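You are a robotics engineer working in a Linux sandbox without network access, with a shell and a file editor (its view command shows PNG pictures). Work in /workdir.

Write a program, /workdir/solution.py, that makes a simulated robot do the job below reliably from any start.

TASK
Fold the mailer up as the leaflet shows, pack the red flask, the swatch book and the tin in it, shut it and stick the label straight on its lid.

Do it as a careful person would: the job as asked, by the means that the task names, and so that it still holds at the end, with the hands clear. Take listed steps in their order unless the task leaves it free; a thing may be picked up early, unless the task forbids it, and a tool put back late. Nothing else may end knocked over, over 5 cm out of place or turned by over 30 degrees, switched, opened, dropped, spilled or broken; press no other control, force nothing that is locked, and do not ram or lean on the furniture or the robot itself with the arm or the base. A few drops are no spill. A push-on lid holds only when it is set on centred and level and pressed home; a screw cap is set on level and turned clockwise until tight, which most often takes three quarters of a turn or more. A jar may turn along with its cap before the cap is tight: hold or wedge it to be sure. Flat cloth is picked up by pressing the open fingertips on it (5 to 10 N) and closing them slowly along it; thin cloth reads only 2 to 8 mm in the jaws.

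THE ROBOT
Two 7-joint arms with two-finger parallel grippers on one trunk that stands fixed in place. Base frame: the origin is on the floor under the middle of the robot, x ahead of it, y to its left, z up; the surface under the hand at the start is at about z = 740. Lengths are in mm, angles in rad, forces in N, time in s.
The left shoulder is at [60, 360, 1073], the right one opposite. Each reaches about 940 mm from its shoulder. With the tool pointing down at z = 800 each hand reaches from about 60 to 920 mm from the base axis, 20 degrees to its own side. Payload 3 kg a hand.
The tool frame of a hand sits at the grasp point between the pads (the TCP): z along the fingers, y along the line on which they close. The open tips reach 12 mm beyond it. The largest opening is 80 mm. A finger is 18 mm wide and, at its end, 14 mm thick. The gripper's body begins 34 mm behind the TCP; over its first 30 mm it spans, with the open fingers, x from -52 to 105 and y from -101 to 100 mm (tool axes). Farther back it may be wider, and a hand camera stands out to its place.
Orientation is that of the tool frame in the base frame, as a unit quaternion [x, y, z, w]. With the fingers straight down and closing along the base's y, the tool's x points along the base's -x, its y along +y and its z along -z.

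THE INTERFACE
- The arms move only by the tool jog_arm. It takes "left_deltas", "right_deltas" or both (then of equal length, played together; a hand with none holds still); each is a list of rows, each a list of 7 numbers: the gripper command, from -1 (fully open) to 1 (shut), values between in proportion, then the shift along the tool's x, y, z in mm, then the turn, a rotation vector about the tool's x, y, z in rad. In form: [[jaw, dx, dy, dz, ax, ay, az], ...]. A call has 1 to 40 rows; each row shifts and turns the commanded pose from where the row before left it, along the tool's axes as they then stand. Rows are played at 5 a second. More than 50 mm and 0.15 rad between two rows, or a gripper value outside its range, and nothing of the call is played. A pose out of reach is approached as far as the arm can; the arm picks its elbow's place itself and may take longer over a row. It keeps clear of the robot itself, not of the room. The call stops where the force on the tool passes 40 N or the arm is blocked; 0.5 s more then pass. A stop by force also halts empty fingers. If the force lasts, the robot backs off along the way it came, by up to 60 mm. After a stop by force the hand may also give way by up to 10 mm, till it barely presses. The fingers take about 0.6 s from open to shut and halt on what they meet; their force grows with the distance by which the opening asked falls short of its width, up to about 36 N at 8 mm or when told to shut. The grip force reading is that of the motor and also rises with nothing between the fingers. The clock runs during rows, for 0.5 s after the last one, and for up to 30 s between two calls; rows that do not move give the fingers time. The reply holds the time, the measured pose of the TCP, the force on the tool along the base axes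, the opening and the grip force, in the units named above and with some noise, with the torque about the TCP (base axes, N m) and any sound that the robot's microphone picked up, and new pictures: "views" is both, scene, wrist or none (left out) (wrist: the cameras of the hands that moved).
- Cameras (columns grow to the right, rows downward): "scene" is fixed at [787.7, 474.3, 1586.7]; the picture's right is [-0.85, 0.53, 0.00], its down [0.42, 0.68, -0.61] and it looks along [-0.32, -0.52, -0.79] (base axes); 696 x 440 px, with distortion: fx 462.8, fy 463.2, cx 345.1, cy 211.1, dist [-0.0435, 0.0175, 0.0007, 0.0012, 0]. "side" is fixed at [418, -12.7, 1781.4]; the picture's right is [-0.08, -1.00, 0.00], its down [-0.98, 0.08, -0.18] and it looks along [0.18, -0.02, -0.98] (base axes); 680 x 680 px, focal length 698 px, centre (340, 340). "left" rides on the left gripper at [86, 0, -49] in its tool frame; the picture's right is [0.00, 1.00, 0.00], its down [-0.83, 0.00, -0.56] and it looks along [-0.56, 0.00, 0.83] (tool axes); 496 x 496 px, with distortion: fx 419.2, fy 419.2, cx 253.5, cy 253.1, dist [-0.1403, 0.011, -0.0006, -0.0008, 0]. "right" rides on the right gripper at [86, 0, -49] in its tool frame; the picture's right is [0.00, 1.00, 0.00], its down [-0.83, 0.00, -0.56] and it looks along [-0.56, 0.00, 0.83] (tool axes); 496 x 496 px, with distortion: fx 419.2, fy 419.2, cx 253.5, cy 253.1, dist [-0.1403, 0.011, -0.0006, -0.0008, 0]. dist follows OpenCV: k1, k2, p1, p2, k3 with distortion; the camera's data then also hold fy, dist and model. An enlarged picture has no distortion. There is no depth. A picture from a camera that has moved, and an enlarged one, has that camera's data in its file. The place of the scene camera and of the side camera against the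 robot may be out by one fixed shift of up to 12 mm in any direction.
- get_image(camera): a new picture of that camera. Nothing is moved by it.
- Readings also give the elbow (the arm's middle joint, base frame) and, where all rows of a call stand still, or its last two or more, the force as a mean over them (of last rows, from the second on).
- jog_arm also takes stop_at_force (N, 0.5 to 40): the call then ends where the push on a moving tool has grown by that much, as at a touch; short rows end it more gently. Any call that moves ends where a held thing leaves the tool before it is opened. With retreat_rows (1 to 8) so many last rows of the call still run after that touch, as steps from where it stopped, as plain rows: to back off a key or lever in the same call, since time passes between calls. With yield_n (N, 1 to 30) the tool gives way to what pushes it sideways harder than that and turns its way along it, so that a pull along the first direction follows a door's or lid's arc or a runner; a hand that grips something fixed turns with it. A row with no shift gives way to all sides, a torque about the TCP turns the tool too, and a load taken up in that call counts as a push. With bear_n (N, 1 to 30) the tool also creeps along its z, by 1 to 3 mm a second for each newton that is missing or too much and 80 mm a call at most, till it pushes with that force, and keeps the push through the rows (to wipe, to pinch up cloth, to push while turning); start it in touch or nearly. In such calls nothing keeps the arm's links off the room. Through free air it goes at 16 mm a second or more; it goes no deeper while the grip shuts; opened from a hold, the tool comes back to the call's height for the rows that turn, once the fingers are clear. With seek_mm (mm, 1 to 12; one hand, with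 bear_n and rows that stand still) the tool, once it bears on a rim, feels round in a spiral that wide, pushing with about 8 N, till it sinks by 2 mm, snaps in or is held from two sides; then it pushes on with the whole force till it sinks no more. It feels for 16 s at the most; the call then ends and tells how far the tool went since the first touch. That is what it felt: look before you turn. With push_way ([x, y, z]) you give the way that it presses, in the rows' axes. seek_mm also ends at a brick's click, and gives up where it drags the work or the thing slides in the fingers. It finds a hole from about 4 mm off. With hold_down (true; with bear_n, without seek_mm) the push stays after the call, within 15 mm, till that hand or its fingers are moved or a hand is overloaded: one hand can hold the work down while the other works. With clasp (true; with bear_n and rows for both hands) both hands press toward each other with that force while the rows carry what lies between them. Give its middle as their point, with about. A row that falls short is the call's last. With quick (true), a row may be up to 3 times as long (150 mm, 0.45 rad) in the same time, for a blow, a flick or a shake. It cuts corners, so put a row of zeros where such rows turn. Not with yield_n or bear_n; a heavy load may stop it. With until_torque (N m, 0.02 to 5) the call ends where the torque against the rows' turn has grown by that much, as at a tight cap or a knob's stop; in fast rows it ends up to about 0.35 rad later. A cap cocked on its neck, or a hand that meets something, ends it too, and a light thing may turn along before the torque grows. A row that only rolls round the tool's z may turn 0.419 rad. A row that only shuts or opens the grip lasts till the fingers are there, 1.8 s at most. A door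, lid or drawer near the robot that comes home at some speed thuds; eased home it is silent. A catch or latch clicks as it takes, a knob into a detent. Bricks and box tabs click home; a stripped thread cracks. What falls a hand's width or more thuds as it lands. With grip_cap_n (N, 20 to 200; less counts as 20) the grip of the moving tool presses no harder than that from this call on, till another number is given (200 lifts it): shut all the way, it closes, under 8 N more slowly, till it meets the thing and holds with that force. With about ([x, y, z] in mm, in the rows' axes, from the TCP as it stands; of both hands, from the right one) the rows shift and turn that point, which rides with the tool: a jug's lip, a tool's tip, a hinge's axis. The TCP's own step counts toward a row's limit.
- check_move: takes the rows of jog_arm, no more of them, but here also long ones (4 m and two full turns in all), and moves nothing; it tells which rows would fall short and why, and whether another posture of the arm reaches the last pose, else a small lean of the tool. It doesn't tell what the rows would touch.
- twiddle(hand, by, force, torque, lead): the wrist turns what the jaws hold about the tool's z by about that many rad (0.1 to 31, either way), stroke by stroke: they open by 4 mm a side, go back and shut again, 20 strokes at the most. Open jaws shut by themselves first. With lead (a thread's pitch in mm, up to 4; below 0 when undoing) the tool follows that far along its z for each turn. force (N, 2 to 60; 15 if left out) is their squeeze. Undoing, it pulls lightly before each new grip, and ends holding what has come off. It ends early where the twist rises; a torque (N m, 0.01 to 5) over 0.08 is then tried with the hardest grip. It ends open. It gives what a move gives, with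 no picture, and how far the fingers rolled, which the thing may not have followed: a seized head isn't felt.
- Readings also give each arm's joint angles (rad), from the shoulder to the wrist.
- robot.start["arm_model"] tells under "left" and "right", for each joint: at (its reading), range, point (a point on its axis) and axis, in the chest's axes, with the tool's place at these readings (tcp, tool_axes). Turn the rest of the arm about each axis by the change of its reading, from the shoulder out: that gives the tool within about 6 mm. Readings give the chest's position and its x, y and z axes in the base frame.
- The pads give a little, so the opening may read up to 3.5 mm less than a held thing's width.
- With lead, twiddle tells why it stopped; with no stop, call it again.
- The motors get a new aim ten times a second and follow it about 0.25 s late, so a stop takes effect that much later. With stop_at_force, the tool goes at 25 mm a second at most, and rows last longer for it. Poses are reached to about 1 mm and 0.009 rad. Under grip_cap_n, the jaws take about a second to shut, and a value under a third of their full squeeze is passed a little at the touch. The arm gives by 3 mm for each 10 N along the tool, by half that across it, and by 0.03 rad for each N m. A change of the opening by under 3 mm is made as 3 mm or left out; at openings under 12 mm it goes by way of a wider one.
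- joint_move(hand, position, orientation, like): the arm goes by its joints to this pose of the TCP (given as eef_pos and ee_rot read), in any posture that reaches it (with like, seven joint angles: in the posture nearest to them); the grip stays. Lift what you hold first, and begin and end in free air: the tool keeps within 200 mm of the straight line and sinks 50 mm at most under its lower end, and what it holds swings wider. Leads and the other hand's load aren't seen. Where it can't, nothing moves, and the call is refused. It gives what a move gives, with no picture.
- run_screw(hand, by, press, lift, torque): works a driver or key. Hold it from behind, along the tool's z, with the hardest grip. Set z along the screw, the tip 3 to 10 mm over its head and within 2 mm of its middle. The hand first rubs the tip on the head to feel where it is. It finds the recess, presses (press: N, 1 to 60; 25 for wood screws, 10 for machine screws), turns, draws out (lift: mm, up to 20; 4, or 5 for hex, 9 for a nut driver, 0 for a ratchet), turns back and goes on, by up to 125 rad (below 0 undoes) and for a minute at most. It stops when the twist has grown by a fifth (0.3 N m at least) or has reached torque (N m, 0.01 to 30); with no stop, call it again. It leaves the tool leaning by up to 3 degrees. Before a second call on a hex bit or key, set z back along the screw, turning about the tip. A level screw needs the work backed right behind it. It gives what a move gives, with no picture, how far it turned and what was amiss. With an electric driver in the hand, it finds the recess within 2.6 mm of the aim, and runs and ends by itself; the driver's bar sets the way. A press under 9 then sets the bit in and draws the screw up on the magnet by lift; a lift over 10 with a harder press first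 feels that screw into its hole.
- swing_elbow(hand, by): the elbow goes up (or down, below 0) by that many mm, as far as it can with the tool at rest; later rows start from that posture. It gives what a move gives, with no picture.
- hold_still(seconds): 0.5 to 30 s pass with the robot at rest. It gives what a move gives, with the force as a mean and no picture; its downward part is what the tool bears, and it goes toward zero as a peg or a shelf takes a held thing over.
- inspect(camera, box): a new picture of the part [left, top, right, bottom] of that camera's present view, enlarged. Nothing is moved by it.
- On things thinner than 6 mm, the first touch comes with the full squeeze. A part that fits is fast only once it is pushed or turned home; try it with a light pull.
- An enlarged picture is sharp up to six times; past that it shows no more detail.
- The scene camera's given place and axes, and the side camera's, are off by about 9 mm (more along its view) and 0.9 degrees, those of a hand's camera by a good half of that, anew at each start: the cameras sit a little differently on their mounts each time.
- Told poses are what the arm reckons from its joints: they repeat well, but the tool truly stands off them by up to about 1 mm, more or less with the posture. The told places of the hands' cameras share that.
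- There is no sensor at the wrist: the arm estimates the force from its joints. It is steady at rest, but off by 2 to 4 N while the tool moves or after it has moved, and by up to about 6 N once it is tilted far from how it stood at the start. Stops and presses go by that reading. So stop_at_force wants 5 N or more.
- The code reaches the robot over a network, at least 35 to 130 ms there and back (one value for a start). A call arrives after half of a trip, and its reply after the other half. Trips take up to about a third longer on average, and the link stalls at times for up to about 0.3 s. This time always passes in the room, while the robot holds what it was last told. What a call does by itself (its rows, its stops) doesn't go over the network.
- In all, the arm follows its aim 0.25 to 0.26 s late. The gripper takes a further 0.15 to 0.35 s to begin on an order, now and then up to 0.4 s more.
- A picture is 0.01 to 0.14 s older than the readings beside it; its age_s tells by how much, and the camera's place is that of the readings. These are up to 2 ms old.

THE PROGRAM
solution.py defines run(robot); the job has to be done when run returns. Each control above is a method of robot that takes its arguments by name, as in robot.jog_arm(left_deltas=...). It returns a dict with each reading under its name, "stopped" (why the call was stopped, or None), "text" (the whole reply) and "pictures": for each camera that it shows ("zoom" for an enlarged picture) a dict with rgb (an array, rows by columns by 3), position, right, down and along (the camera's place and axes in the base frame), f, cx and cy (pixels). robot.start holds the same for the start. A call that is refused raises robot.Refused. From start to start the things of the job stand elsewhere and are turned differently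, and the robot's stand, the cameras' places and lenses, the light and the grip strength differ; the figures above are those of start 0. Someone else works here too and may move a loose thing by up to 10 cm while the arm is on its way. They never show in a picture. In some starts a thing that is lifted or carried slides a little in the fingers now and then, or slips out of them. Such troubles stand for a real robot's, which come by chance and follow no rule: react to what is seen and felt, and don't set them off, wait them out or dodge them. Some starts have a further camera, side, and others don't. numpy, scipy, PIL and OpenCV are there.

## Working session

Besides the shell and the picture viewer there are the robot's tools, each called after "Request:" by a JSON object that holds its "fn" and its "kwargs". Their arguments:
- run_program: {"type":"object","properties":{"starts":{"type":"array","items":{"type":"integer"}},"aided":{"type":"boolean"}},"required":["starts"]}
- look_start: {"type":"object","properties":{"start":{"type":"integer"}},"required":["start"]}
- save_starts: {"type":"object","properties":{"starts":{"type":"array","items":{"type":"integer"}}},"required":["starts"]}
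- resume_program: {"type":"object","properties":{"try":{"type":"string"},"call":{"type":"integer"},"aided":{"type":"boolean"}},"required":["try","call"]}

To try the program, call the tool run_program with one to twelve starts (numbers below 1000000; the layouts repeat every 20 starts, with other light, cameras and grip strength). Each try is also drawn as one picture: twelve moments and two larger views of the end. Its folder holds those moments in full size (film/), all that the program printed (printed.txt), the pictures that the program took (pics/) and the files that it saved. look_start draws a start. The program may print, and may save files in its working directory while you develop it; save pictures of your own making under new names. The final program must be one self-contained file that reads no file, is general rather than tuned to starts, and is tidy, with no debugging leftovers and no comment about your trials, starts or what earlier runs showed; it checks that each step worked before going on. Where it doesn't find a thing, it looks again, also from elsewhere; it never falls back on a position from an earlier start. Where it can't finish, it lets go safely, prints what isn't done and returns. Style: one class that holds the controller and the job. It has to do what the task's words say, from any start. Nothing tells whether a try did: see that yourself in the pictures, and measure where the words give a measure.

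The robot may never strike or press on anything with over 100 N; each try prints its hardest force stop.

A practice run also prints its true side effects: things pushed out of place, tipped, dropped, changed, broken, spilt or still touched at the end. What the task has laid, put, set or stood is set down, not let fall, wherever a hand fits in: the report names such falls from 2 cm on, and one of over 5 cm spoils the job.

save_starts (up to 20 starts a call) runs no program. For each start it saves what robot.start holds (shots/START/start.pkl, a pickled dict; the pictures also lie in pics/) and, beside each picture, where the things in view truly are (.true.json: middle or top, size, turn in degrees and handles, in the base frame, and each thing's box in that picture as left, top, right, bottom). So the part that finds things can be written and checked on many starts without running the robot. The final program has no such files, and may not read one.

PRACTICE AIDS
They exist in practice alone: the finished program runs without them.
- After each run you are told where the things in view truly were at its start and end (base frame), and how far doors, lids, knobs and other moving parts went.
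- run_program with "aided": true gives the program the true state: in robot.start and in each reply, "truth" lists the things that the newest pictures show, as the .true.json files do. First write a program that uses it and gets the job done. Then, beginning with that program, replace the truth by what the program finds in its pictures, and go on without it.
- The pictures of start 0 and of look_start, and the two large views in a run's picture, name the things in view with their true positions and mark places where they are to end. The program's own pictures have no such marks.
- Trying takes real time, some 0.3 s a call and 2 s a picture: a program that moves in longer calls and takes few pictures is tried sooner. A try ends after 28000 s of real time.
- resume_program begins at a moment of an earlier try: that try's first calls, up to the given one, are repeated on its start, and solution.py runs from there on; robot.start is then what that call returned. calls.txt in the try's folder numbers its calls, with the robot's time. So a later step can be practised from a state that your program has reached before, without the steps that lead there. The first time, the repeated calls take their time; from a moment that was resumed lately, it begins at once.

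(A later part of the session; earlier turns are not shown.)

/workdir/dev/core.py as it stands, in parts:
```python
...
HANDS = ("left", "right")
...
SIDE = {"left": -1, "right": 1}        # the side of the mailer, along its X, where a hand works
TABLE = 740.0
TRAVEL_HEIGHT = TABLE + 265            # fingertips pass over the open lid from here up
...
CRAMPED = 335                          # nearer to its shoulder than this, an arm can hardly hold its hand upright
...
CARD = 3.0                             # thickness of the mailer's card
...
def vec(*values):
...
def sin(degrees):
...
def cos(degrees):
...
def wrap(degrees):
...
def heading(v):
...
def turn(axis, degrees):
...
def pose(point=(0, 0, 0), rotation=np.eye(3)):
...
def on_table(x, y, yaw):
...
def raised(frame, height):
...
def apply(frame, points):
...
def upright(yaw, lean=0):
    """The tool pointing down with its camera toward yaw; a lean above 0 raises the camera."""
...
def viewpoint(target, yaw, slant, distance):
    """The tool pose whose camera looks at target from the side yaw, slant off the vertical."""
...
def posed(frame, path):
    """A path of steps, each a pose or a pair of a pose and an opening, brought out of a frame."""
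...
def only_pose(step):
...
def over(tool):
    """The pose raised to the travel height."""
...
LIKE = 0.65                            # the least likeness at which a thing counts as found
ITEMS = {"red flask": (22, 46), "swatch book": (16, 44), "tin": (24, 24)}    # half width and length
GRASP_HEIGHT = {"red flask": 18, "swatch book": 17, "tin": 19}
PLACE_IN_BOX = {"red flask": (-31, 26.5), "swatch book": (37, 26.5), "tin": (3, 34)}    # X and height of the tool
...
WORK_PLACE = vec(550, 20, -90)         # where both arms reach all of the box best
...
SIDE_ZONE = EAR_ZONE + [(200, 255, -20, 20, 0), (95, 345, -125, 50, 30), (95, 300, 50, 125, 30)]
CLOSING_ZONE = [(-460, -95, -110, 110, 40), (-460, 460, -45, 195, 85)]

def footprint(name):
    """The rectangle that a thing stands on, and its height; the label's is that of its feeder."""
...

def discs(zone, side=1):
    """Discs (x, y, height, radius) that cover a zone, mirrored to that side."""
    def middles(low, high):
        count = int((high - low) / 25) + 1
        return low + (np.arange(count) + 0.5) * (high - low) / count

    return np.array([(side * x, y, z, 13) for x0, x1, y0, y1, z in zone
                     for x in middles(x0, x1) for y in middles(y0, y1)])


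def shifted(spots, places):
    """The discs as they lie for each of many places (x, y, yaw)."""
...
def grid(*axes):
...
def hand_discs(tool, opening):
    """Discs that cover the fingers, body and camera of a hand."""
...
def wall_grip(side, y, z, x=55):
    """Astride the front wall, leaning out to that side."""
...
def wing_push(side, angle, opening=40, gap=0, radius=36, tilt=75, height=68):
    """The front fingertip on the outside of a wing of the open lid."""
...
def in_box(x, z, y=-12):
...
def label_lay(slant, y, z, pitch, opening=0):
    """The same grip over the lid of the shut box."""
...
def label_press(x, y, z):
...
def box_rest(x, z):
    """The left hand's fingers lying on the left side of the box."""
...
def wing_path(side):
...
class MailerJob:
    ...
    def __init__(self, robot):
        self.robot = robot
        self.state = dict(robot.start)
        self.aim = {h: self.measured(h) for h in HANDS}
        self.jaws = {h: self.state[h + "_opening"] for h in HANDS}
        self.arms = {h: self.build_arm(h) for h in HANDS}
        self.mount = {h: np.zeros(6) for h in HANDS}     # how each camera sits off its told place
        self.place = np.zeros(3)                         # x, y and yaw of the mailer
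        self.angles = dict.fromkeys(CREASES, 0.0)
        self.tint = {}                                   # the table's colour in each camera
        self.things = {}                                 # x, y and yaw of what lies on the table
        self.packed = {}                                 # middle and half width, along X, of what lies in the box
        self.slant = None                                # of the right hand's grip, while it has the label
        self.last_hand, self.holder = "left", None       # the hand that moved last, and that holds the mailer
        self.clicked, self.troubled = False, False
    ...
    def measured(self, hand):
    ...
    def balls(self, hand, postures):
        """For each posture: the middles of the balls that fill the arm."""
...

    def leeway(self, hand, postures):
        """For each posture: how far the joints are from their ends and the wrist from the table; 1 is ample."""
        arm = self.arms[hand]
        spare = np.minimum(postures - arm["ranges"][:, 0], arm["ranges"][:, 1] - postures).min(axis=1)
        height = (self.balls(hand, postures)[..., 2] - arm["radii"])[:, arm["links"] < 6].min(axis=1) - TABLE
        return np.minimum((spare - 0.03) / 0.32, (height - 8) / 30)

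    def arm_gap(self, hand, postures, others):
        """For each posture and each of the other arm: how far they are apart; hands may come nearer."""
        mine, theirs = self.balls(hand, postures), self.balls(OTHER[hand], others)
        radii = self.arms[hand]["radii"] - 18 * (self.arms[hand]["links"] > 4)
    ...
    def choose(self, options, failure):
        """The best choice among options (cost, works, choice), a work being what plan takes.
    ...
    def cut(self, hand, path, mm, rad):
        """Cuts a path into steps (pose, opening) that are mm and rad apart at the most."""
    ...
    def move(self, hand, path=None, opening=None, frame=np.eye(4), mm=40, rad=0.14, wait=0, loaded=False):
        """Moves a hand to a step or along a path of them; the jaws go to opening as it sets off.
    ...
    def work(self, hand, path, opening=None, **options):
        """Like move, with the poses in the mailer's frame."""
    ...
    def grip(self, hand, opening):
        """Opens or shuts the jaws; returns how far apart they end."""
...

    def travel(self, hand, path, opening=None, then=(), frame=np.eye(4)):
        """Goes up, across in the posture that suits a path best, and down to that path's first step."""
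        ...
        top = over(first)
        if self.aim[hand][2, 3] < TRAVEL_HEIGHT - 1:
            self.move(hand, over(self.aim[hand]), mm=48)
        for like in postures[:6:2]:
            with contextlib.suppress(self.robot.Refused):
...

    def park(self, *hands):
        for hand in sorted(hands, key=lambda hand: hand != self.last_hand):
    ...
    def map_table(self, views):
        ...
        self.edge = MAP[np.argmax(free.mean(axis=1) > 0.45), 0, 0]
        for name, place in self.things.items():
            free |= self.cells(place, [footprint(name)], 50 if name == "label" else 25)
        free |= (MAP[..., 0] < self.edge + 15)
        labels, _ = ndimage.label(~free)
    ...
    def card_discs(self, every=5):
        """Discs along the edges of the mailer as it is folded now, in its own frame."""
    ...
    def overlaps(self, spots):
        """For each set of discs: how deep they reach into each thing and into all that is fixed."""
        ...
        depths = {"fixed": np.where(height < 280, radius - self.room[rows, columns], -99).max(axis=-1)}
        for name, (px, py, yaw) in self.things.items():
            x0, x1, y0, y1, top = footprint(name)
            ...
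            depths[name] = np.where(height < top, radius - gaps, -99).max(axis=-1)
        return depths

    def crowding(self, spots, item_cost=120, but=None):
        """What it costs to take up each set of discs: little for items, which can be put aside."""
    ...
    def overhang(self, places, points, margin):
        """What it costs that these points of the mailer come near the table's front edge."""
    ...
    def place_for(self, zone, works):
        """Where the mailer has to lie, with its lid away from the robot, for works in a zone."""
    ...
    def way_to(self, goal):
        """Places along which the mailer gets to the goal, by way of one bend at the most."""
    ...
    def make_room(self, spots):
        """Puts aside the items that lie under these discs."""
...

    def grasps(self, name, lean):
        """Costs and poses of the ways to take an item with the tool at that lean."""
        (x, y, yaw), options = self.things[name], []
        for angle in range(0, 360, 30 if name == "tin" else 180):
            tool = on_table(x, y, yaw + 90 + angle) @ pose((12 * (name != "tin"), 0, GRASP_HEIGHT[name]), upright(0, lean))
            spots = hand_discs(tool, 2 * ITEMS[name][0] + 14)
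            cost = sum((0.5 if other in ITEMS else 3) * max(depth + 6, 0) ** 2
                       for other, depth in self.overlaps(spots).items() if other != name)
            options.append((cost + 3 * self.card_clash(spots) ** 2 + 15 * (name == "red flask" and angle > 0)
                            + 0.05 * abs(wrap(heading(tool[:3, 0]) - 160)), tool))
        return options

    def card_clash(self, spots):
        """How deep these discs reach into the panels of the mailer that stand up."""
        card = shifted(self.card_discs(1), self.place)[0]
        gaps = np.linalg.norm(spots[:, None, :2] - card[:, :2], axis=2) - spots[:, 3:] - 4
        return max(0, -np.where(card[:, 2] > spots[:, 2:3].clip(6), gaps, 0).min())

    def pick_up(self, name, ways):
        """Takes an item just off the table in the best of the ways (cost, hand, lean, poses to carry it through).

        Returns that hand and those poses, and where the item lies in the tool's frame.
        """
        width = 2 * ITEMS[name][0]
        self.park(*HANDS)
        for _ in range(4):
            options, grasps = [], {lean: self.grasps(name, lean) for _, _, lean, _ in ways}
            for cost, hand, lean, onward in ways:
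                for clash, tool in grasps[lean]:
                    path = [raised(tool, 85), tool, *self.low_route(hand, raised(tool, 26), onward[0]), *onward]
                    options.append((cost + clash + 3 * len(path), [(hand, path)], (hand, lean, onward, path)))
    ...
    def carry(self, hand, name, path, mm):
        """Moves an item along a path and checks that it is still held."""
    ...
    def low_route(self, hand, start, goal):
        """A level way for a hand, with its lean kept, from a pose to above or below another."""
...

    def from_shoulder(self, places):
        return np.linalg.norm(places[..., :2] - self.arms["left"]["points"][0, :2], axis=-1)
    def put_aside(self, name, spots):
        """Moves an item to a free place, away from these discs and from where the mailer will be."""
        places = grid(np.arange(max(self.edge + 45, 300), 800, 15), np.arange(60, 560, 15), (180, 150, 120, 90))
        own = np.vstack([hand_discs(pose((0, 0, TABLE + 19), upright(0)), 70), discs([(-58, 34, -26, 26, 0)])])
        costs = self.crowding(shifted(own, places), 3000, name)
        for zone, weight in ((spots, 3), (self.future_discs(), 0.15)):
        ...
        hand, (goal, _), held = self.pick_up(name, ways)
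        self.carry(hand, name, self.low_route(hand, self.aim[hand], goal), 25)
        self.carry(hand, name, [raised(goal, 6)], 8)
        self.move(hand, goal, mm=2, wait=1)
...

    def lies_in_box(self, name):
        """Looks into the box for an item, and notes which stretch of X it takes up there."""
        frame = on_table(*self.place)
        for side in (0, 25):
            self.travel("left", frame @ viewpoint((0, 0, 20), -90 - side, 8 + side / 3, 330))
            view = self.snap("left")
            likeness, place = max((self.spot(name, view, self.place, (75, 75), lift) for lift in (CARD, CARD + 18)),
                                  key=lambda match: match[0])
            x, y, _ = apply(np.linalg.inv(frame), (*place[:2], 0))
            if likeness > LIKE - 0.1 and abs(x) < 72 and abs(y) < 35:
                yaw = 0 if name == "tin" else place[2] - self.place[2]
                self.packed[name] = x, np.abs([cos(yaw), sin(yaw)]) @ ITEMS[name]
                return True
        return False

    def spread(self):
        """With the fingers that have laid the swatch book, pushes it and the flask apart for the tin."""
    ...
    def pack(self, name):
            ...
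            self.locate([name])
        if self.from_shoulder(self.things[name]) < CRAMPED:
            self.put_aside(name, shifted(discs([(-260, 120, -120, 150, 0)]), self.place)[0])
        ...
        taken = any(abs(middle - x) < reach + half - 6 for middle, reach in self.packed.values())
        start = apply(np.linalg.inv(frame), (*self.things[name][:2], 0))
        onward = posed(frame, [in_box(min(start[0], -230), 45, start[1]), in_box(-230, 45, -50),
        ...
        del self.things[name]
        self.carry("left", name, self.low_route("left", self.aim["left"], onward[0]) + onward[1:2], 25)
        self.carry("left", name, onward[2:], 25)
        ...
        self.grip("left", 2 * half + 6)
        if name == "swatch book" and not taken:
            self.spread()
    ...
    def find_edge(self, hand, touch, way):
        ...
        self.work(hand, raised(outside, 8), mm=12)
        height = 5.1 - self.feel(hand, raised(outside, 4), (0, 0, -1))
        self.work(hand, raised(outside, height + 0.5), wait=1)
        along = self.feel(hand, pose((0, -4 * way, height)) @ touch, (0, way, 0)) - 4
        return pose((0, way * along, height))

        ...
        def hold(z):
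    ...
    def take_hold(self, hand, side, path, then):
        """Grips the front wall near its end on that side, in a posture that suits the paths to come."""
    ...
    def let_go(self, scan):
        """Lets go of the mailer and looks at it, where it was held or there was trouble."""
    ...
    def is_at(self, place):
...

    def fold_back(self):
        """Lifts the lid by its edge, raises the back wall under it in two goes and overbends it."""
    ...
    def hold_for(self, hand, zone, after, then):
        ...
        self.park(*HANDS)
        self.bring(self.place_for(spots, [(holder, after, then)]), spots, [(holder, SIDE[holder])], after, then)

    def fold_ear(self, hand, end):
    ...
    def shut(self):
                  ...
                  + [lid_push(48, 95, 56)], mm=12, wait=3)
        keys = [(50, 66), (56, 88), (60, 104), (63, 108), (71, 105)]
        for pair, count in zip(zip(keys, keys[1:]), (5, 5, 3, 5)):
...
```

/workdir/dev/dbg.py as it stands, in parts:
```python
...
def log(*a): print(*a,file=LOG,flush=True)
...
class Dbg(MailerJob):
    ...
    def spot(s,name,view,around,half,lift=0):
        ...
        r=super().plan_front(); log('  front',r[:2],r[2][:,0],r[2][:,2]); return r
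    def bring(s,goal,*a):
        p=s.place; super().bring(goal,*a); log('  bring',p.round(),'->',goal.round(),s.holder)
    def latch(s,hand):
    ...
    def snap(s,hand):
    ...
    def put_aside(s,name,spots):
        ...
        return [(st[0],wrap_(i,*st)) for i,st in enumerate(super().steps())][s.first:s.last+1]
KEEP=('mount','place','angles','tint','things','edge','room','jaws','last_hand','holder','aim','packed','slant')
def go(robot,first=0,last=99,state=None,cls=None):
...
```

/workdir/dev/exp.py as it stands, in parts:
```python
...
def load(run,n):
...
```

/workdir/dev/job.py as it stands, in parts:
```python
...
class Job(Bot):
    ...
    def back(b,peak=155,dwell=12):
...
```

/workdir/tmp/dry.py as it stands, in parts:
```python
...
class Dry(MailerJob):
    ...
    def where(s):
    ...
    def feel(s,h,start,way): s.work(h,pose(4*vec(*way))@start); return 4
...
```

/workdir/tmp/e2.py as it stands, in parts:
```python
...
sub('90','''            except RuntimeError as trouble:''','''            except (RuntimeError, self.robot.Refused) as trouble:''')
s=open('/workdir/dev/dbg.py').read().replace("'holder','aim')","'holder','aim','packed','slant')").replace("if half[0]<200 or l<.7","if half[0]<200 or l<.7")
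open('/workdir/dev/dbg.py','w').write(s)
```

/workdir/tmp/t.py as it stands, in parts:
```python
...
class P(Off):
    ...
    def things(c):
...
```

```bash
cd /workdir; for r in 091_start0 091_start2 091_start7 101_start18 101_start12; do echo $r $(stat -c %y runs/$r/log.txt runs/$r/trace.txt runs/$r/calls.pkl runs/$r/printed.txt runs/$r/film.png 2>/dev/null | cut -c12-19); done; ls runs/101_start18 | grep -v -E "state|^v"; for r in runs/09[2-9]* runs/100*; do echo $r $(grep -hE "^==" $r/log.txt | tail -1 | cut -c1-70) $(stat -c %y $r/log.txt $r/film.png | cut -c12-19); done
```

```text
091_start0 22:03:27 22:03:27 22:03:27 22:03:27 00:00:00
091_start2 21:24:39 21:24:39 21:24:39 21:24:39 00:00:00
091_start7 21:26:49 21:26:49 21:26:49 21:26:49 00:00:00
101_start18 23:40:04 00:20:38 00:20:38 22:59:02
101_start12 23:23:42 23:23:42 23:23:42 23:23:42 00:00:00
calls.pkl
log.txt
pics
printed.txt
solution.py
trace.txt
runs/092_start19 22:11:32 00:00:00
runs/093_start19 22:19:08 00:00:00
runs/094_start19 == 4 the right side (call 242, t=514, 22:26) 22:29:36 00:00:00
runs/095_start19 22:32:57 00:00:00
runs/096_start19 22:38:53 00:00:00
runs/097_start19 22:40:01 00:00:00
runs/098_start19 22:42:27 00:00:00
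runs/099_start19 22:43:21 00:00:00
runs/100_start19 22:49:22 00:00:00
```

```bash
cd /workdir; for s in 0 2 7; do echo "# $s"; tail -21 runs/091_start$s/trace.txt | grep -v travel | sed -E 's/ (ll|lt|rl|rt|lfe|rfe|lbe|rbe|lwa|rwa|rwi|lwi|fr|ba)=[0-9]+//g; s/err .*//' | tr -s ' ' | cut -c1-110 | tail -16 | sed -n '1p;3p;4p;6p;9p;12p;16p'; tail -1 runs/091_start$s/log.txt; done; ls --time-style=full-iso -l runs/091_start0/pics | tail -3; tail -5 runs/091_start0/calls.txt | cut -c1-150
```

```text
# 0
[473] t=1007 stick_label:1765 l:[ 8 15 75] F[-4 -5 15] o0 r:[ 22 -47 81] F[-2 -4 -1] o16 | li=92 tu=88 
[475] t=1011 park:840 l:[ 8 15 75] F[-3 -4 14] o0 | li=92 tu=88 
[476] t=1015 park:840 l:[ 8 15 75] F[-1 -4 14] o0 | li=92 tu=88 
[478] t=1018 stick_label:1770 l:[ 17 -22 80] F[-1 -1 -2] o0 | li=92 tu=88 
[481] t=1024 stick_label:1770 l:[16 0 79] F[-1 -2 -1] o0 | li=92 tu=88 
[484] t=1029 stick_label:1770 l:[17 24 80] F[ 1 -2 1] o0 | li=92 tu=88 
[488] t=1039 park:840 | li=92 tu=88 
{'red flask': ([527.0, -8.0, 752.0], 87.0, 0), 'swatch book': ([531.0, -108.0, 751.0], 94.0, 0), 'tin': ([517.0, -62.0, 752.0], -156.0, 0), 'label': ([529.0, -79.0, 796.0], -87.0, 4)}
# 2
[533] t=1116 stick_label:1765 l:[ 8 15 75] F[-4 -2 19] o0 r:[ 22 -47 81] F[-1 2 -2] o16 | li=92 tu=88 
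[535] t=1120 park:840 l:[ 8 15 75] F[-3 -3 17] o0 | li=92 tu=88 
[536] t=1124 park:840 l:[ 8 15 75] F[-2 -3 19] o0 | li=92 tu=88 
[538] t=1127 stick_label:1770 l:[ 16 -22 80] F[ 0 -2 1] o0 | li=92 tu=88 
[541] t=1133 stick_label:1770 l:[16 0 79] F[ 0 -3 1] o0 | li=92 tu=88 
[544] t=1139 stick_label:1770 l:[17 24 80] F[-1 -3 2] o0 | li=92 tu=88 
[548] t=1148 park:840 | li=92 tu=88 
{'red flask': ([479.0, -7.0, 752.0], 81.0, 0), 'swatch book': ([474.0, -107.0, 751.0], -92.0, 0), 'tin': ([464.0, -60.0, 752.0], 37.0, 0), 'label': ([468.0, -81.0, 797.0], -92.0, 0)}
# 7
[583] t=1282 stick_label:1765 l:[ 8 16 75] F[-3 -1 17] o0 r:[ 22 -47 80] F[0 0 1] o16 | li=92 tu=88 
[585] t=1286 park:840 l:[ 9 16 75] F[-3 0 17] o0 | li=92 tu=88 
[586] t=1290 park:840 l:[ 9 16 75] F[-3 0 17] o0 | li=92 tu=88 
[588] t=1294 stick_label:1770 l:[ 17 -22 80] F[-1 -1 -2] o0 | li=92 tu=88 
[591] t=1300 stick_label:1770 l:[16 1 80] F[-2 -1 -1] o0 | li=92 tu=88 
[594] t=1306 stick_label:1770 l:[17 24 80] F[-2 -1 0] o0 | li=92 tu=88 
[598] t=1316 park:840 | li=92 tu=88 
{'red flask': ([507.0, 2.0, 752.0], 78.0, 0), 'swatch book': ([499.0, -101.0, 751.0], -92.0, 0), 'tin': ([489.0, -51.0, 752.0], -120.0, 0), 'label': ([496.0, -71.0, 796.0], -94.0, 2)}
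-rw-r--r-- 1 agent agent 287925 1970-01-01 00:00:00.000000000 +0000 504_right.png
-rw-r--r-- 1 agent agent    271 1970-01-01 00:00:00.000000000 +0000 507_right.json
-rw-r--r-- 1 agent agent 282595 1970-01-01 00:00:00.000000000 +0000 507_right.png
484 1029.3 s jog_arm
485 1032.1 s jog_arm
486 1034.5 s jog_arm
487 1035.8 s jog_arm
488 1038.7 s joint_move
```

```bash
cd /workdir; cat dev/ed.py; cat tmp/dry.py; python - <<'E'
import sys; sys.path.insert(0,'/workdir/dev')
from core import *
np.set_printoptions(precision=0,suppress=True,linewidth=200)
def low(path,name):
    d=np.vstack([hand_discs(on_table(0,0,0)@only_pose(p),40) for p in path]); d=d[(d[:,2]<88)&(np.abs(d[:,0])>100)]
    if len(d): print(name,'X',(d[:,0]-d[:,3]).min().round(),(d[:,0]+d[:,3]).max().round(),'Y',(d[:,1]-d[:,3]).min().round(),(d[:,1]+d[:,3]).max().round(),'z',d[:,2].min().round())
low([wing_push(1,a) for a in (0,40,80,130)]+wing_path(1),'wing')
for s in (35,50,65): low([label_lay(s,*k) for k in ((21,52,40),(12,38,46),(12.5,22,60),(-12,20,60),(-40,40,60))],'lay%d'%s)
low([label_press(22,y,55) for y in (-22,24)],'press'); low([box_rest(91,58),box_rest(150,100)],'rest')
print(hand_discs(on_table(0,0,0)@wing_push(1,0)[0],40))
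import pickle
for s in (9,16,17,12,3):
    n,d=pickle.load(open(f'/workdir/runs/101_start{s}/state7.pkl','rb'))
    F=np.linalg.inv(on_table(*d['place']))@on_table(*d['things']['label'])
    print(s,d['place'],apply(F,[(-62,-38,0),(62,-38,0),(62,106,0),(-62,106,0)])[:,:2].round().tolist())
E
```

```text
import glob,re,os
def P(f): return glob.glob(f'/workdir/src/{f}*')[0] if '/' not in f else f
def sub(f,a,b,n=1):
    f=P(f); s=open(f).read()
    if s.count(a)==0 or (n==1 and s.count(a)!=1): print('FAIL sub',f,s.count(a),repr(a[:70])); return
    open(f,'w').write(s.replace(a,b))
def cut(f,a,b,new):
    f=P(f); s=open(f).read()
    try: i=s.index(a); j=s.index(b,i) if b else len(s)
    except ValueError: print('FAIL cut',f,repr(a[:50]),repr((b or '')[:50])); return
    open(f,'w').write(s[:i]+new+s[j:])
import atexit; atexit.register(lambda: os.system('/workdir/dev/mk; cd /workdir/dev; python -c "import core"'))
import sys; sys.path.insert(0,'/workdir/dev')
from core import *
import pickle,time,traceback
np.set_printoptions(precision=0,suppress=True,linewidth=200)
class Dry(MailerJob):
    tries=1
    def __init__(s,st):
        class R:
            start=pickle.load(open(f'/workdir/shots/{st%20}/start.pkl','rb'))
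            class Refused(Exception): pass
            def check_move(**k): return {'text':''}
        super().__init__(R); s.place,s.things,s.edge,s.room=pickle.load(open(f'/workdir/tmp/map{st}.pkl','rb'))
        s.cmd=dict(s.aim); s.gaps={}; s.t=0; s.width=0; s.pics=0; s.calls=0
    def where(s):
        f=[x for x in traceback.extract_stack() if x.filename.endswith('core.py') and x.name not in('call','move','go','work','grip','dwell','snap','travel','attempt','run','approach','carry')]
        return f[-1].name if f[-1].name not in('park',) or len(f)<2 else f[-2].name+'.park'
    def put(s,h,w):
        q,ok=s.follow(h,s.cmd[h],s.posture(h)); r=s.arms[h]['ranges']
        if not ok[0] or (q[0]<r[:,0]-(np.arange(7)==3)*.3).any() or (q[0]>r[:,1]).any(): s.gaps[w+' REACH '+h]=-99
        s.state[h+'_joint angles']=q[0]
        s.state[h+'_eef_pos']=s.cmd[h][:3,3]; s.state[h+'_ee_rot']=Rotation.from_matrix(s.cmd[h][:3,:3]).as_quat()
        s.gaps[w]=min(s.gaps.get(w,999),s.arm_gap('left',s.posture('left'),s.posture('right'))[0,0])
    def call(s,c,**k):
        s.calls+=1; w=s.where()
        if c=='hold_still': s.t+=k['seconds']
        if c=='joint_move':
            h=k['hand']; s.t+=3.5; s.cmd[h]=pose(k['position'],Rotation.from_quat(k['orientation']).as_matrix()); s.state[h+'_joint angles']=k['like']; s.put(h,w)
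        if c!='jog_arm': return {'stopped':None,'text':''}
        s.t+=.7; h=next(iter(k))[:-7]
        for r in k[h+'_deltas']:
            s.t+=.2; assert np.linalg.norm(r[1:4])<=50 and np.linalg.norm(r[4:])<=.15
            s.cmd[h]=s.cmd[h]@pose(r[1:4],spin(r[4:])); s.put(h,w)
            s.state[h+'_opening']=max(40-40*r[0],s.width or 3)
        s.clicked=True
        return {'stopped':None,'text':''}
    def plan(s,hand,path,then=(),frame=np.eye(4)):
        r=super().plan(hand,path,then,frame)
        if traceback.extract_stack()[-2].line.startswith('postures, first') and r[0]>80: s.gaps['strain '+s.where()]=-min(r[0],999)
        return r
    def survey(s): s.park(*HANDS)
    def snap(s,h): s.pics+=1; return 1
    def feel(s,h,start,way): s.work(h,pose(4*vec(*way))@start); return 4
    def look(s,*hands,scan=None):
        points = placed(CORNERS, s.place, s.angles)
        target = (points.min(axis=0) + points.max(axis=0)) / 2 * (1, 1, 0.7) + (0, 0, 0.3 * TABLE)
        src=itertools.cycle([s.outlooks(h, target, 30, 440, (65, 125, 95, 30)) for h in hands]); v=[]
        for _ in range(4*len(hands)):
            v+=itertools.islice(next(src),1)
            if len(v)>1: return
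        s.gaps['NO LOOK '+str(hands)]=-99
    def approach(s,*a): s.go(*a); s.pics+=1
    def spot(s,name,v,around,half,lift=0): return (0 if s.slant and name=='label' else 1,s.things[name]) if name in s.things and not lift else (1,s.place)
    def pick_up(s,n,o): s.width=2*ITEMS[n][0]; return super().pick_up(n,o)
    def put_aside(s,n,sp): super().put_aside(n,sp); s.width=0; s.o.append('aside '+n)
    def pack(s,n): super().pack(n); s.width=0
    def report(s,t): traceback.print_exc()
    def job(s,first=0,last=99):
        s.o=[]
        for i,(n,*f) in list(enumerate(s.steps()))[first:last+1]:
            s.gaps={}; s.attempt(*f); bad={k:round(v) for k,v in s.gaps.items() if v<20}
            s.o.append(f'{i}:{s.place}'*(i in(2,3,4,5,6))+(f' {i}{bad}' if bad else ''))
        return ' '.join(x for x in s.o if x)
if __name__=='__main__':
    for st in map(int,sys.argv[1:]):
        t=time.time(); j=Dry(st); print(st,j.job(),'| T',round(j.t),'pics',j.pics,'calls',j.calls,'cpu',round(time.time()-t),flush=True)
wing X 119.0 344.0 Y 41.0 226.0 z 66.0
lay65 X 88.0 192.0 Y -133.0 -4.0 z 70.0
rest X -401.0 -107.0 Y -104.0 104.0 z 20.0
[[130.  79. 105.  10.]
 [148.  80. 110.  10.]
 [130. 133.  93.  10.]
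 [148. 134.  97.  10.]
 [188.  31. 118.  24.]
 [188.  57. 112.  24.]
 [188.  83. 106.  24.]
 [188. 109. 100.  24.]
 [188. 135.  94.  24.]
 [188. 161.  88.  24.]
 [188. 187.  82.  24.]
 [173. 129. 191.  20.]
 [205. 101.  70.  18.]
 [258. 113.  90.  52.]
 [316. 117. 105.  52.]
 [374. 120. 120.  52.]]
9 [488. -51. -90.] [[306.0, -12.0], [405.0, 61.0], [320.0, 177.0], [220.0, 104.0]]
16 [499. -40. -83.] [[125.0, 23.0], [222.0, -53.0], [311.0, 60.0], [213.0, 137.0]]
17 [463. -64. -83.] [[166.0, 54.0], [278.0, 1.0], [340.0, 131.0], [228.0, 184.0]]
12 [440. -63. -83.] [[168.0, -228.0], [278.0, -170.0], [210.0, -43.0], [101.0, -101.0]]
3 [ 523. -124.  -97.] [[247.0, -106.0], [337.0, -20.0], [237.0, 84.0], [147.0, -2.0]]
```

```bash
cd /workdir; cat > tmp/e1.py <<'E'
import sys; sys.path.insert(0,'/workdir/dev'); from ed import *
# feel / find_edge
cut('50','    def feel(','    def park(','''    def feel(self, hand, start, way, distances):
        """How far a hand goes from a pose along a way, both in the mailer's frame, until it is held back.

        It stops at each of the distances; where nothing holds it back, the answer is infinite.
        """
        direction, lags = turn("z", self.place[2]) @ way, []
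        for distance in distances:
            self.work(hand, pose(distance * vec(*way)) @ start, mm=3, wait=1)
            lags.append((self.aim[hand] - self.measured(hand))[:3, 3] @ direction)
            if lags[-1] - lags[0] > 1.9:
                return distance - (lags[-1] - lags[0])
        return np.inf

''')
cut('80','        height = 5.1 - self.feel','        return pose((0, way * along','''        height = 5.1 - self.feel(hand, raised(outside, 4), (0, 0, -1), range(9))
        if height < -0.7:                                # the card reaches over the table's edge
            height = 0.5
        self.work(hand, raised(outside, height + 0.5), wait=1)
        along = self.feel(hand, pose((0, -4 * way, height)) @ touch, (0, way, 0), range(12)) - 4
        if np.isinf(along):
            raise RuntimeError("the edge of the card isn't felt")
''')
# arm over the feeder
cut('50','    def leeway(','    def arm_gap(','''    def leeway(self, hand, postures):
        """For each posture: how far the joints are from their ends and the links from what is below; 1 is ample."""
        arm, links = self.arms[hand], self.arms[hand]["links"] < 6
        spare = np.minimum(postures - arm["ranges"][:, 0], arm["ranges"][:, 1] - postures).min(axis=1)
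        x, y, z = np.moveaxis(self.balls(hand, postures)[:, links] - (0, 0, TABLE), 2, 0)
        if "label" in self.things:
            z = np.minimum(z, np.hypot(z - footprint("label")[-1], gaps_to("label", self.things["label"], x, y)))
        return np.minimum((spare - 0.03) / 0.32, ((z - arm["radii"][links]).min(axis=1) - 8) / 30)

''')
sub('40','''def discs(zone''','''def gaps_to(name, place, x, y):
    """How far points are from the footprint of a thing at a place."""
    (x0, x1, y0, y1, _), x, y, yaw = footprint(name), x - place[0], y - place[1], place[2]
    u, v = cos(yaw) * x + sin(yaw) * y, cos(yaw) * y - sin(yaw) * x
    return np.hypot(u, v) - x1 if name == "tin" else np.hypot(u - u.clip(x0, x1), v - v.clip(y0, y1))


def discs(zone''')
cut('70','        for name, (px, py, yaw) in','        return depths','''        for name, place in self.things.items():
            depths[name] = np.where(height < footprint(name)[-1], radius - gaps_to(name, place, x, y), -99).max(axis=-1)
''')
sub('40','''CLOSING_ZONE = [(-460, -95, -110, 110, 40), (-460, 460, -45, 195, 85)]''','''CLOSING_ZONE = [(-460, -95, -110, 110, 40), (-460, 460, -45, 195, 85), (95, 180, -110, 0, 60),
                (-260, -150, 110, 205, 60), (150, 260, 65, 205, 60)]''')
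# rise
sub('50','''        if self.aim[hand][2, 3] < TRAVEL_HEIGHT - 1:
            self.move(hand, over(self.aim[hand]), mm=48)
''','''        self.rise(hand)
''')
sub('50','''    def travel(self''','''    def rise(self, hand):
        """Raises a hand to the travel height; where the arm is too cramped for that, with the hand set upright."""
        tool = self.aim[hand]
        for goal, slack in ((tool, 1), (pose(tool[:3, 3], upright(heading(tool[:3, 0]))), 40)):
            if self.aim[hand][2, 3] < TRAVEL_HEIGHT - slack:
                with contextlib.suppress(RuntimeError):
                    self.move(hand, over(goal), mm=48)
        if self.aim[hand][2, 3] < TRAVEL_HEIGHT - 40:
            raise RuntimeError("the hand can't be raised")

    def travel(self''')
# lid
sub('85','keys = [(50, 66), (56, 88), (60, 104), (63, 108), (71, 105)]','keys = [(50, 66), (56, 90), (60, 109), (64, 114), (71, 109)]')
# hemmed in
cut('75','    def grasps(','    def card_clash','''    def grasps(self, name, lean):
        """Costs and poses of the ways to take an item with the tool at that lean."""
        (x, y, yaw), options = self.things[name], []
        grasp = pose((12 * (name != "tin"), 0, GRASP_HEIGHT[name]), upright(0, lean))
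        for angle in range(0, 360, 30 if name == "tin" else 180):
            tool = on_table(x, y, yaw + 90 + angle) @ grasp
            spots = hand_discs(tool, 2 * ITEMS[name][0] + 14)
            cost = sum((0.5 if other in ITEMS else 3) * max(depth + 6, 0) ** 2
                       for other, depth in self.overlaps(spots).items() if other != name)
            cost += 15 * (name == "red flask" and angle > 0) + 0.05 * abs(wrap(heading(tool[:3, 0]) - 160))
            clash = self.card_clash(spots)
            options.append((cost + 3 * clash ** 2 if clash < 6 else np.inf, tool))
        return options

    def is_hemmed_in(self, name):
        """Whether the mailer stands in the way of most grasps of an item."""
        return np.mean([np.isinf(cost) for cost, _ in self.grasps(name, 0)]) > 0.6

    def back_off(self, name):
        """Carries the mailer straight away from an item."""
        places, card = self.place + grid(range(-180, 181, 20), range(-180, 181, 20), (0,)), self.card_discs(4)
        ways = np.linspace(self.place, places, 9, axis=1)[:, 1:]
        gaps = np.linalg.norm(shifted(card[card[:, 2] > 20], places)[..., :2] - self.things[name][:2], axis=2)
        costs = (self.crowding(shifted(card, ways[:, 1:]).reshape(len(ways), -1, 4), 3000)
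                 + self.overhang(places, grid((-93, 93), (-57, 57)), 15) + (130 - gaps.min(axis=1)).clip(0) ** 2
                 + np.linalg.norm(places - self.place, axis=1) + np.linalg.norm((places - WORK_PLACE)[:, :2], axis=1))
        self.take_along(ways[costs.argmin()], list(itertools.product(HANDS, (-1, 1))))
        self.let_go({})

''')
sub('75','''        """Moves an item to a free place, away from these discs and from where the mailer will be."""
''','''        """Moves an item to a free place, away from these discs and from where the mailer will be."""
        if self.is_hemmed_in(name):
            self.back_off(name)
''')
sub('75','''        self.carry(hand, name, self.low_route(hand, self.aim[hand], goal), 25)
''','''        self.carry(hand, name, self.clear_route(hand, goal), 25)
''')
sub('75','''    def from_shoulder(''','''    def clear_route(self, hand, goal):
        """The low route to a goal, or one over the mailer where that is in the way of the hand or its item."""
        route = self.low_route(hand, self.aim[hand], goal)
        for tool, _ in self.cut(hand, route, 25, 0.2)[2:]:
            if self.card_clash(np.vstack([hand_discs(tool, 50), (*tool[:2, 3], 24, 35)])) > 10:
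                return [over(self.aim[hand]), *map(over, route), route[-1]]
        return route

    def from_shoulder(''')
cut('75','    def lies_in_box(','    def spread(','''    def lies_in_box(self, name):
        """Looks into the box for an item."""
        frame = on_table(*self.place)
        for side in (0, 25):
            self.travel("left", frame @ viewpoint((0, 0, 20), -90 - side, 8 + side / 3, 330))
            view = self.snap("left")
            likeness, place = max((self.spot(name, view, self.place, (75, 75), lift) for lift in (CARD, CARD + 18)),
                                  key=lambda match: match[0])
            x, y, _ = apply(np.linalg.inv(frame), (*place[:2], 0))
            if likeness > LIKE - 0.1 and abs(x) < 72 and abs(y) < 35:
                return True
        return False

''')
cut('75','        if self.from_shoulder(self.things[name]) < CRAMPED','        start = apply(','''        if self.from_shoulder(self.things[name]) < CRAMPED or self.is_hemmed_in(name):
            self.put_aside(name, shifted(discs([(-260, 120, -120, 150, 0)]), place := self.place)[0])
            self.set_at(place, discs(CLOSING_ZONE), {})
        frame, (x, z), top = on_table(*self.place), PLACE_IN_BOX[name], GRASP_HEIGHT[name] + 25
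''')
cut('75','        self.carry("left", name, self.low_route("left"','        if name == "swatch book" and','''        self.carry("left", name, self.clear_route("left", onward[0]) + onward[1:2], 25)
        self.carry("left", name, onward[2:], 25)
        self.carry("left", name, [frame @ in_box(x, top)], 6)
        taken = np.isfinite(self.feel("left", in_box(x, top), (0, 0, -1), np.linspace(0, top - z, 7)))
        self.grip("left", 2 * ITEMS[name][0] + 6)
''')
sub('50','''        self.packed = {}                                 # middle and half width, along X, of what lies in the box
''','')
sub('/workdir/dev/dbg.py',"'packed',","")
cut('80','    def bring(','    def fold_back(','''    def take_along(self, way, holds, after=(), then=()):
        """Carries the mailer along a list of places, and keeps hold of it.

        holds lists the hands and the sides that may be gripped.  At the last place, that hand will take
        the path after, and the other hand the paths then.
        """
        def carried(side, places):
            return [on_table(*place) @ wall_grip(side, -57.7, 39) for place in [self.place, *places]]

        self.park(*HANDS)
        here, there, options = on_table(*self.place), on_table(*way[-1]), []
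        then = [posed(np.linalg.inv(here) @ there, later) for later in then]
        for rank, (hand, side) in enumerate(holds):
            path = posed(np.linalg.inv(here), carried(side, way[1::3]) + posed(there, list(after)))
            options.append((10 * rank, [(hand, path, then, here)], (hand, side, path)))
        hand, side, path = self.choose(options, "the mailer can't be carried there")
        self.take_hold(hand, side, path, then)
        if not self.is_at(way[-1]):
            self.move(hand, carried(side, way), mm=15, rad=0.08, loaded=True)
            self.place = np.r_[way[-1, :2], wrap(way[-1, 2])]
            self.work(hand, wall_grip(side, -57.7, 36), mm=2, wait=1)

    def clear_way(self, goal, zone):
        """A way for the mailer to a goal, after room was made along it and in a zone there."""
        for _ in range(3):
            start, way = self.place, self.way_to(goal)
            self.make_room(np.vstack([*shifted(self.card_discs(3), way), shifted(zone, goal)[0]]))
            if self.is_at(start):
                return way
        raise RuntimeError("there is no way for the mailer")

    def set_at(self, goal, zone, scan):
        """Leaves the mailer standing free at a goal, with room in a zone."""
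        way = self.clear_way(goal, zone)
        if not self.is_at(goal):
            self.take_along(way, sorted(itertools.product(HANDS, (-1, 1)), key=lambda hold: (
                hold[1] * SIDE[hold[0]] * sin(way[len(way) // 2, 2]))))
            self.let_go(scan)
        self.park(*HANDS)

''')
sub('80','''        self.bring(self.place_for(spots, [(holder, after, then)]), spots, [(holder, SIDE[holder])], after, then)
''','''        way = self.clear_way(self.place_for(spots, [(holder, after, then)]), spots)
        self.take_along(way, [(holder, SIDE[holder])], after, then)
''')
sub('/workdir/dev/dbg.py','''    def bring(s,goal,*a):
        p=s.place; super().bring(goal,*a); log('  bring',p.round(),'->',goal.round(),s.holder)''','''    def take_along(s,way,*a):
        p=s.place; super().take_along(way,*a); log('  bring',p.round(),'->',way[-1].round(),s.holder)
    def back_off(s,name): log('  BACKOFF',name); super().back_off(name)''')
sub('/workdir/tmp/dry.py',"def feel(s,h,start,way): s.work(h,pose(4*vec(*way))@start); return 4","def feel(s,h,start,way,d): s.work(h,pose(4*vec(*way))@start); return 4 if len(d)!=7 else np.inf\n    def back_off(s,n): s.o.append('BACKOFF '+n); w=s.width; s.width=0; super().back_off(n); s.width=w")
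E
python tmp/e1.py; python - <<'E'
import pickle
for s in (3,4,6,8,9,11,12,13,15,16,17,18):
    n,d=pickle.load(open(f'/workdir/runs/101_start{s}/state1.pkl','rb'))
    pickle.dump((d['place'],d['things'],d['edge'],d['room']),open(f'/workdir/tmp/map{s}.pkl','wb'))
E
(python tmp/dry.py 3 4 6 8 9 11 12 13 15 0 > tmp/d1.txt 2>&1 &  python tmp/dry.py 16 17 18 1 2 5 7 10 19 > tmp/d2.txt 2>&1 &) ; sleep 1
```

```text
(no output)
```

```bash
cd /workdir; dev/T 091 0 462 478 li,tu | cut -c1-120; ls runs/091_start0/state*; python - <<'E'
import sys; sys.path.insert(0,'/workdir/dev')
from exp import *
for n in (470,471,472,473):
    c=load('091_start0',n); F=np.linalg.inv(on_table(*c['place'])); print(n,(F@c['tools']['right'])[:3].round(2).tolist())
print(label_lay(50,12.5,22,60)[0][:3].round(2).tolist())
E
```

```text
[462] peel_label:1747 r:[270 115 165] F[-2 -3 -2] o0 li=90 tu=90 g 554
[463] stick_label:1757 li=90 tu=90 g 529
[464] stick_label:1757 li=90 tu=90 joi gap 429
[465] stick_label:1757 r:[22 -21 165] F[-2 -5 -1] o0 li=90 tu=90 g 493
travel right strain 19 off 1.0 0.006 [-0.7 0.4 1.1 2.5 2.3 0.6 -0.9]
[466] stick_label:1758 r:[23 -21 118] F[-3 -4 -1] o0 li=90 tu=90 g 518
[467] stick_label:1760 r:[23 -30 78] F[-3 -3 -1] o0 li=89 tu=91 g 524
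[468] stick_label:1761 r:[22 -30 78] F[-3 -3 0] o0 li=89 tu=91 joi gap 171
[469] stick_label:1761 l:[-86 14 143] F[1 -1 -1] o0 r:[22 -30 78] F[-3 -3 -1] o0 li=89 tu=91 g 140
travel left strain 5 off 0.5 0.002 [0.5 0.4 -0. 2.2 1.7 0.9 0.6]
[470] stick_label:1762 l:[7 15 78] F[-3 0 4] o0 r:[23 -30 78] F[-3 -3 -1] o0 li=91 tu=88 g 55
[471] stick_label:1763 l:[8 15 75] F[-5 -5 16] o0 r:[22 -30 78] F[-2 -2 -1] o0 li=92 tu=88 g 54
[472] stick_label:1764 l:[8 15 75] F[-4 -5 16] o0 r:[22 -23 83] F[-3 -4 -2] o16 li=92 tu=88 g 49
[473] stick_label:1765 l:[8 15 75] F[-4 -5 15] o0 r:[22 -47 81] F[-2 -4 -1] o16 li=92 tu=88 g 61
[474] stick_label:1766 l:[8 15 75] F[-2 -4 14] o0 r:[22 -116 182] F[-3 -3 -1] o16 li=92 tu=88 g 107
[475] park:840 l:[8 15 75] F[-3 -4 14] o0 li=92 tu=88 g 145
[476] park:840 l:[8 15 75] F[-1 -4 14] o0 li=92 tu=88 joi gap 395
travel right strain 5 off 0.7 0.004 [-0.4 -0.3 0. 2.5 0. 0.9 -0.3]
[477] stick_label:1769 l:[9 14 82] F[1 -1 0] o0 li=92 tu=88 g 394
[478] stick_label:1770 l:[17 -22 80] F[-1 -1 -2] o0 li=92 tu=88 g 381
runs/091_start0/state0.pkl
runs/091_start0/state1.pkl
runs/091_start0/state10.pkl
runs/091_start0/state11.pkl
runs/091_start0/state12.pkl
runs/091_start0/state13.pkl
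runs/091_start0/state2.pkl
runs/091_start0/state3.pkl
runs/091_start0/state4.pkl
runs/091_start0/state5.pkl
runs/091_start0/state6.pkl
runs/091_start0/state7.pkl
runs/091_start0/state8.pkl
runs/091_start0/state9.pkl
470 [[-0.64, 0.0, -0.76, 22.6], [-0.38, 0.87, 0.32, -29.53], [0.66, 0.5, -0.56, 78.2]]
471 [[-0.64, 0.0, -0.76, 22.49], [-0.38, 0.87, 0.32, -29.62], [0.66, 0.5, -0.56, 78.3]]
472 [[-0.64, 0.0, -0.76, 21.88], [-0.38, 0.87, 0.32, -22.96], [0.66, 0.5, -0.56, 82.7]]
473 [[-0.64, 0.0, -0.76, 21.8], [-0.38, 0.87, 0.32, -47.22], [0.66, 0.5, -0.56, 80.6]]
[[-0.64, 0.0, -0.77, 22.0], [-0.38, 0.87, 0.32, -29.3], [0.66, 0.5, -0.56, 77.96]]
```

```bash
cd /workdir; cat > solution.py <<'E'
import sys; sys.path.insert(0,'/workdir/dev')
from exp import *
def run(robot):
    t0=robot.start['t']
    for n in range(472,489):
        c=load('091_start0',n); a=time.time()
        r=getattr(robot,c['control'])(**c['args']); d=time.time()-a
        print(n,c['control'],'robot %.1f wall %.1f'%(r['t']-t0,d),flush=True)
        if d>20*(r['t']-t0): break
        t0=r['t']
    robot.get_image(camera='left'); robot.get_image(camera='scene')
E
```

```text
(no output)
```

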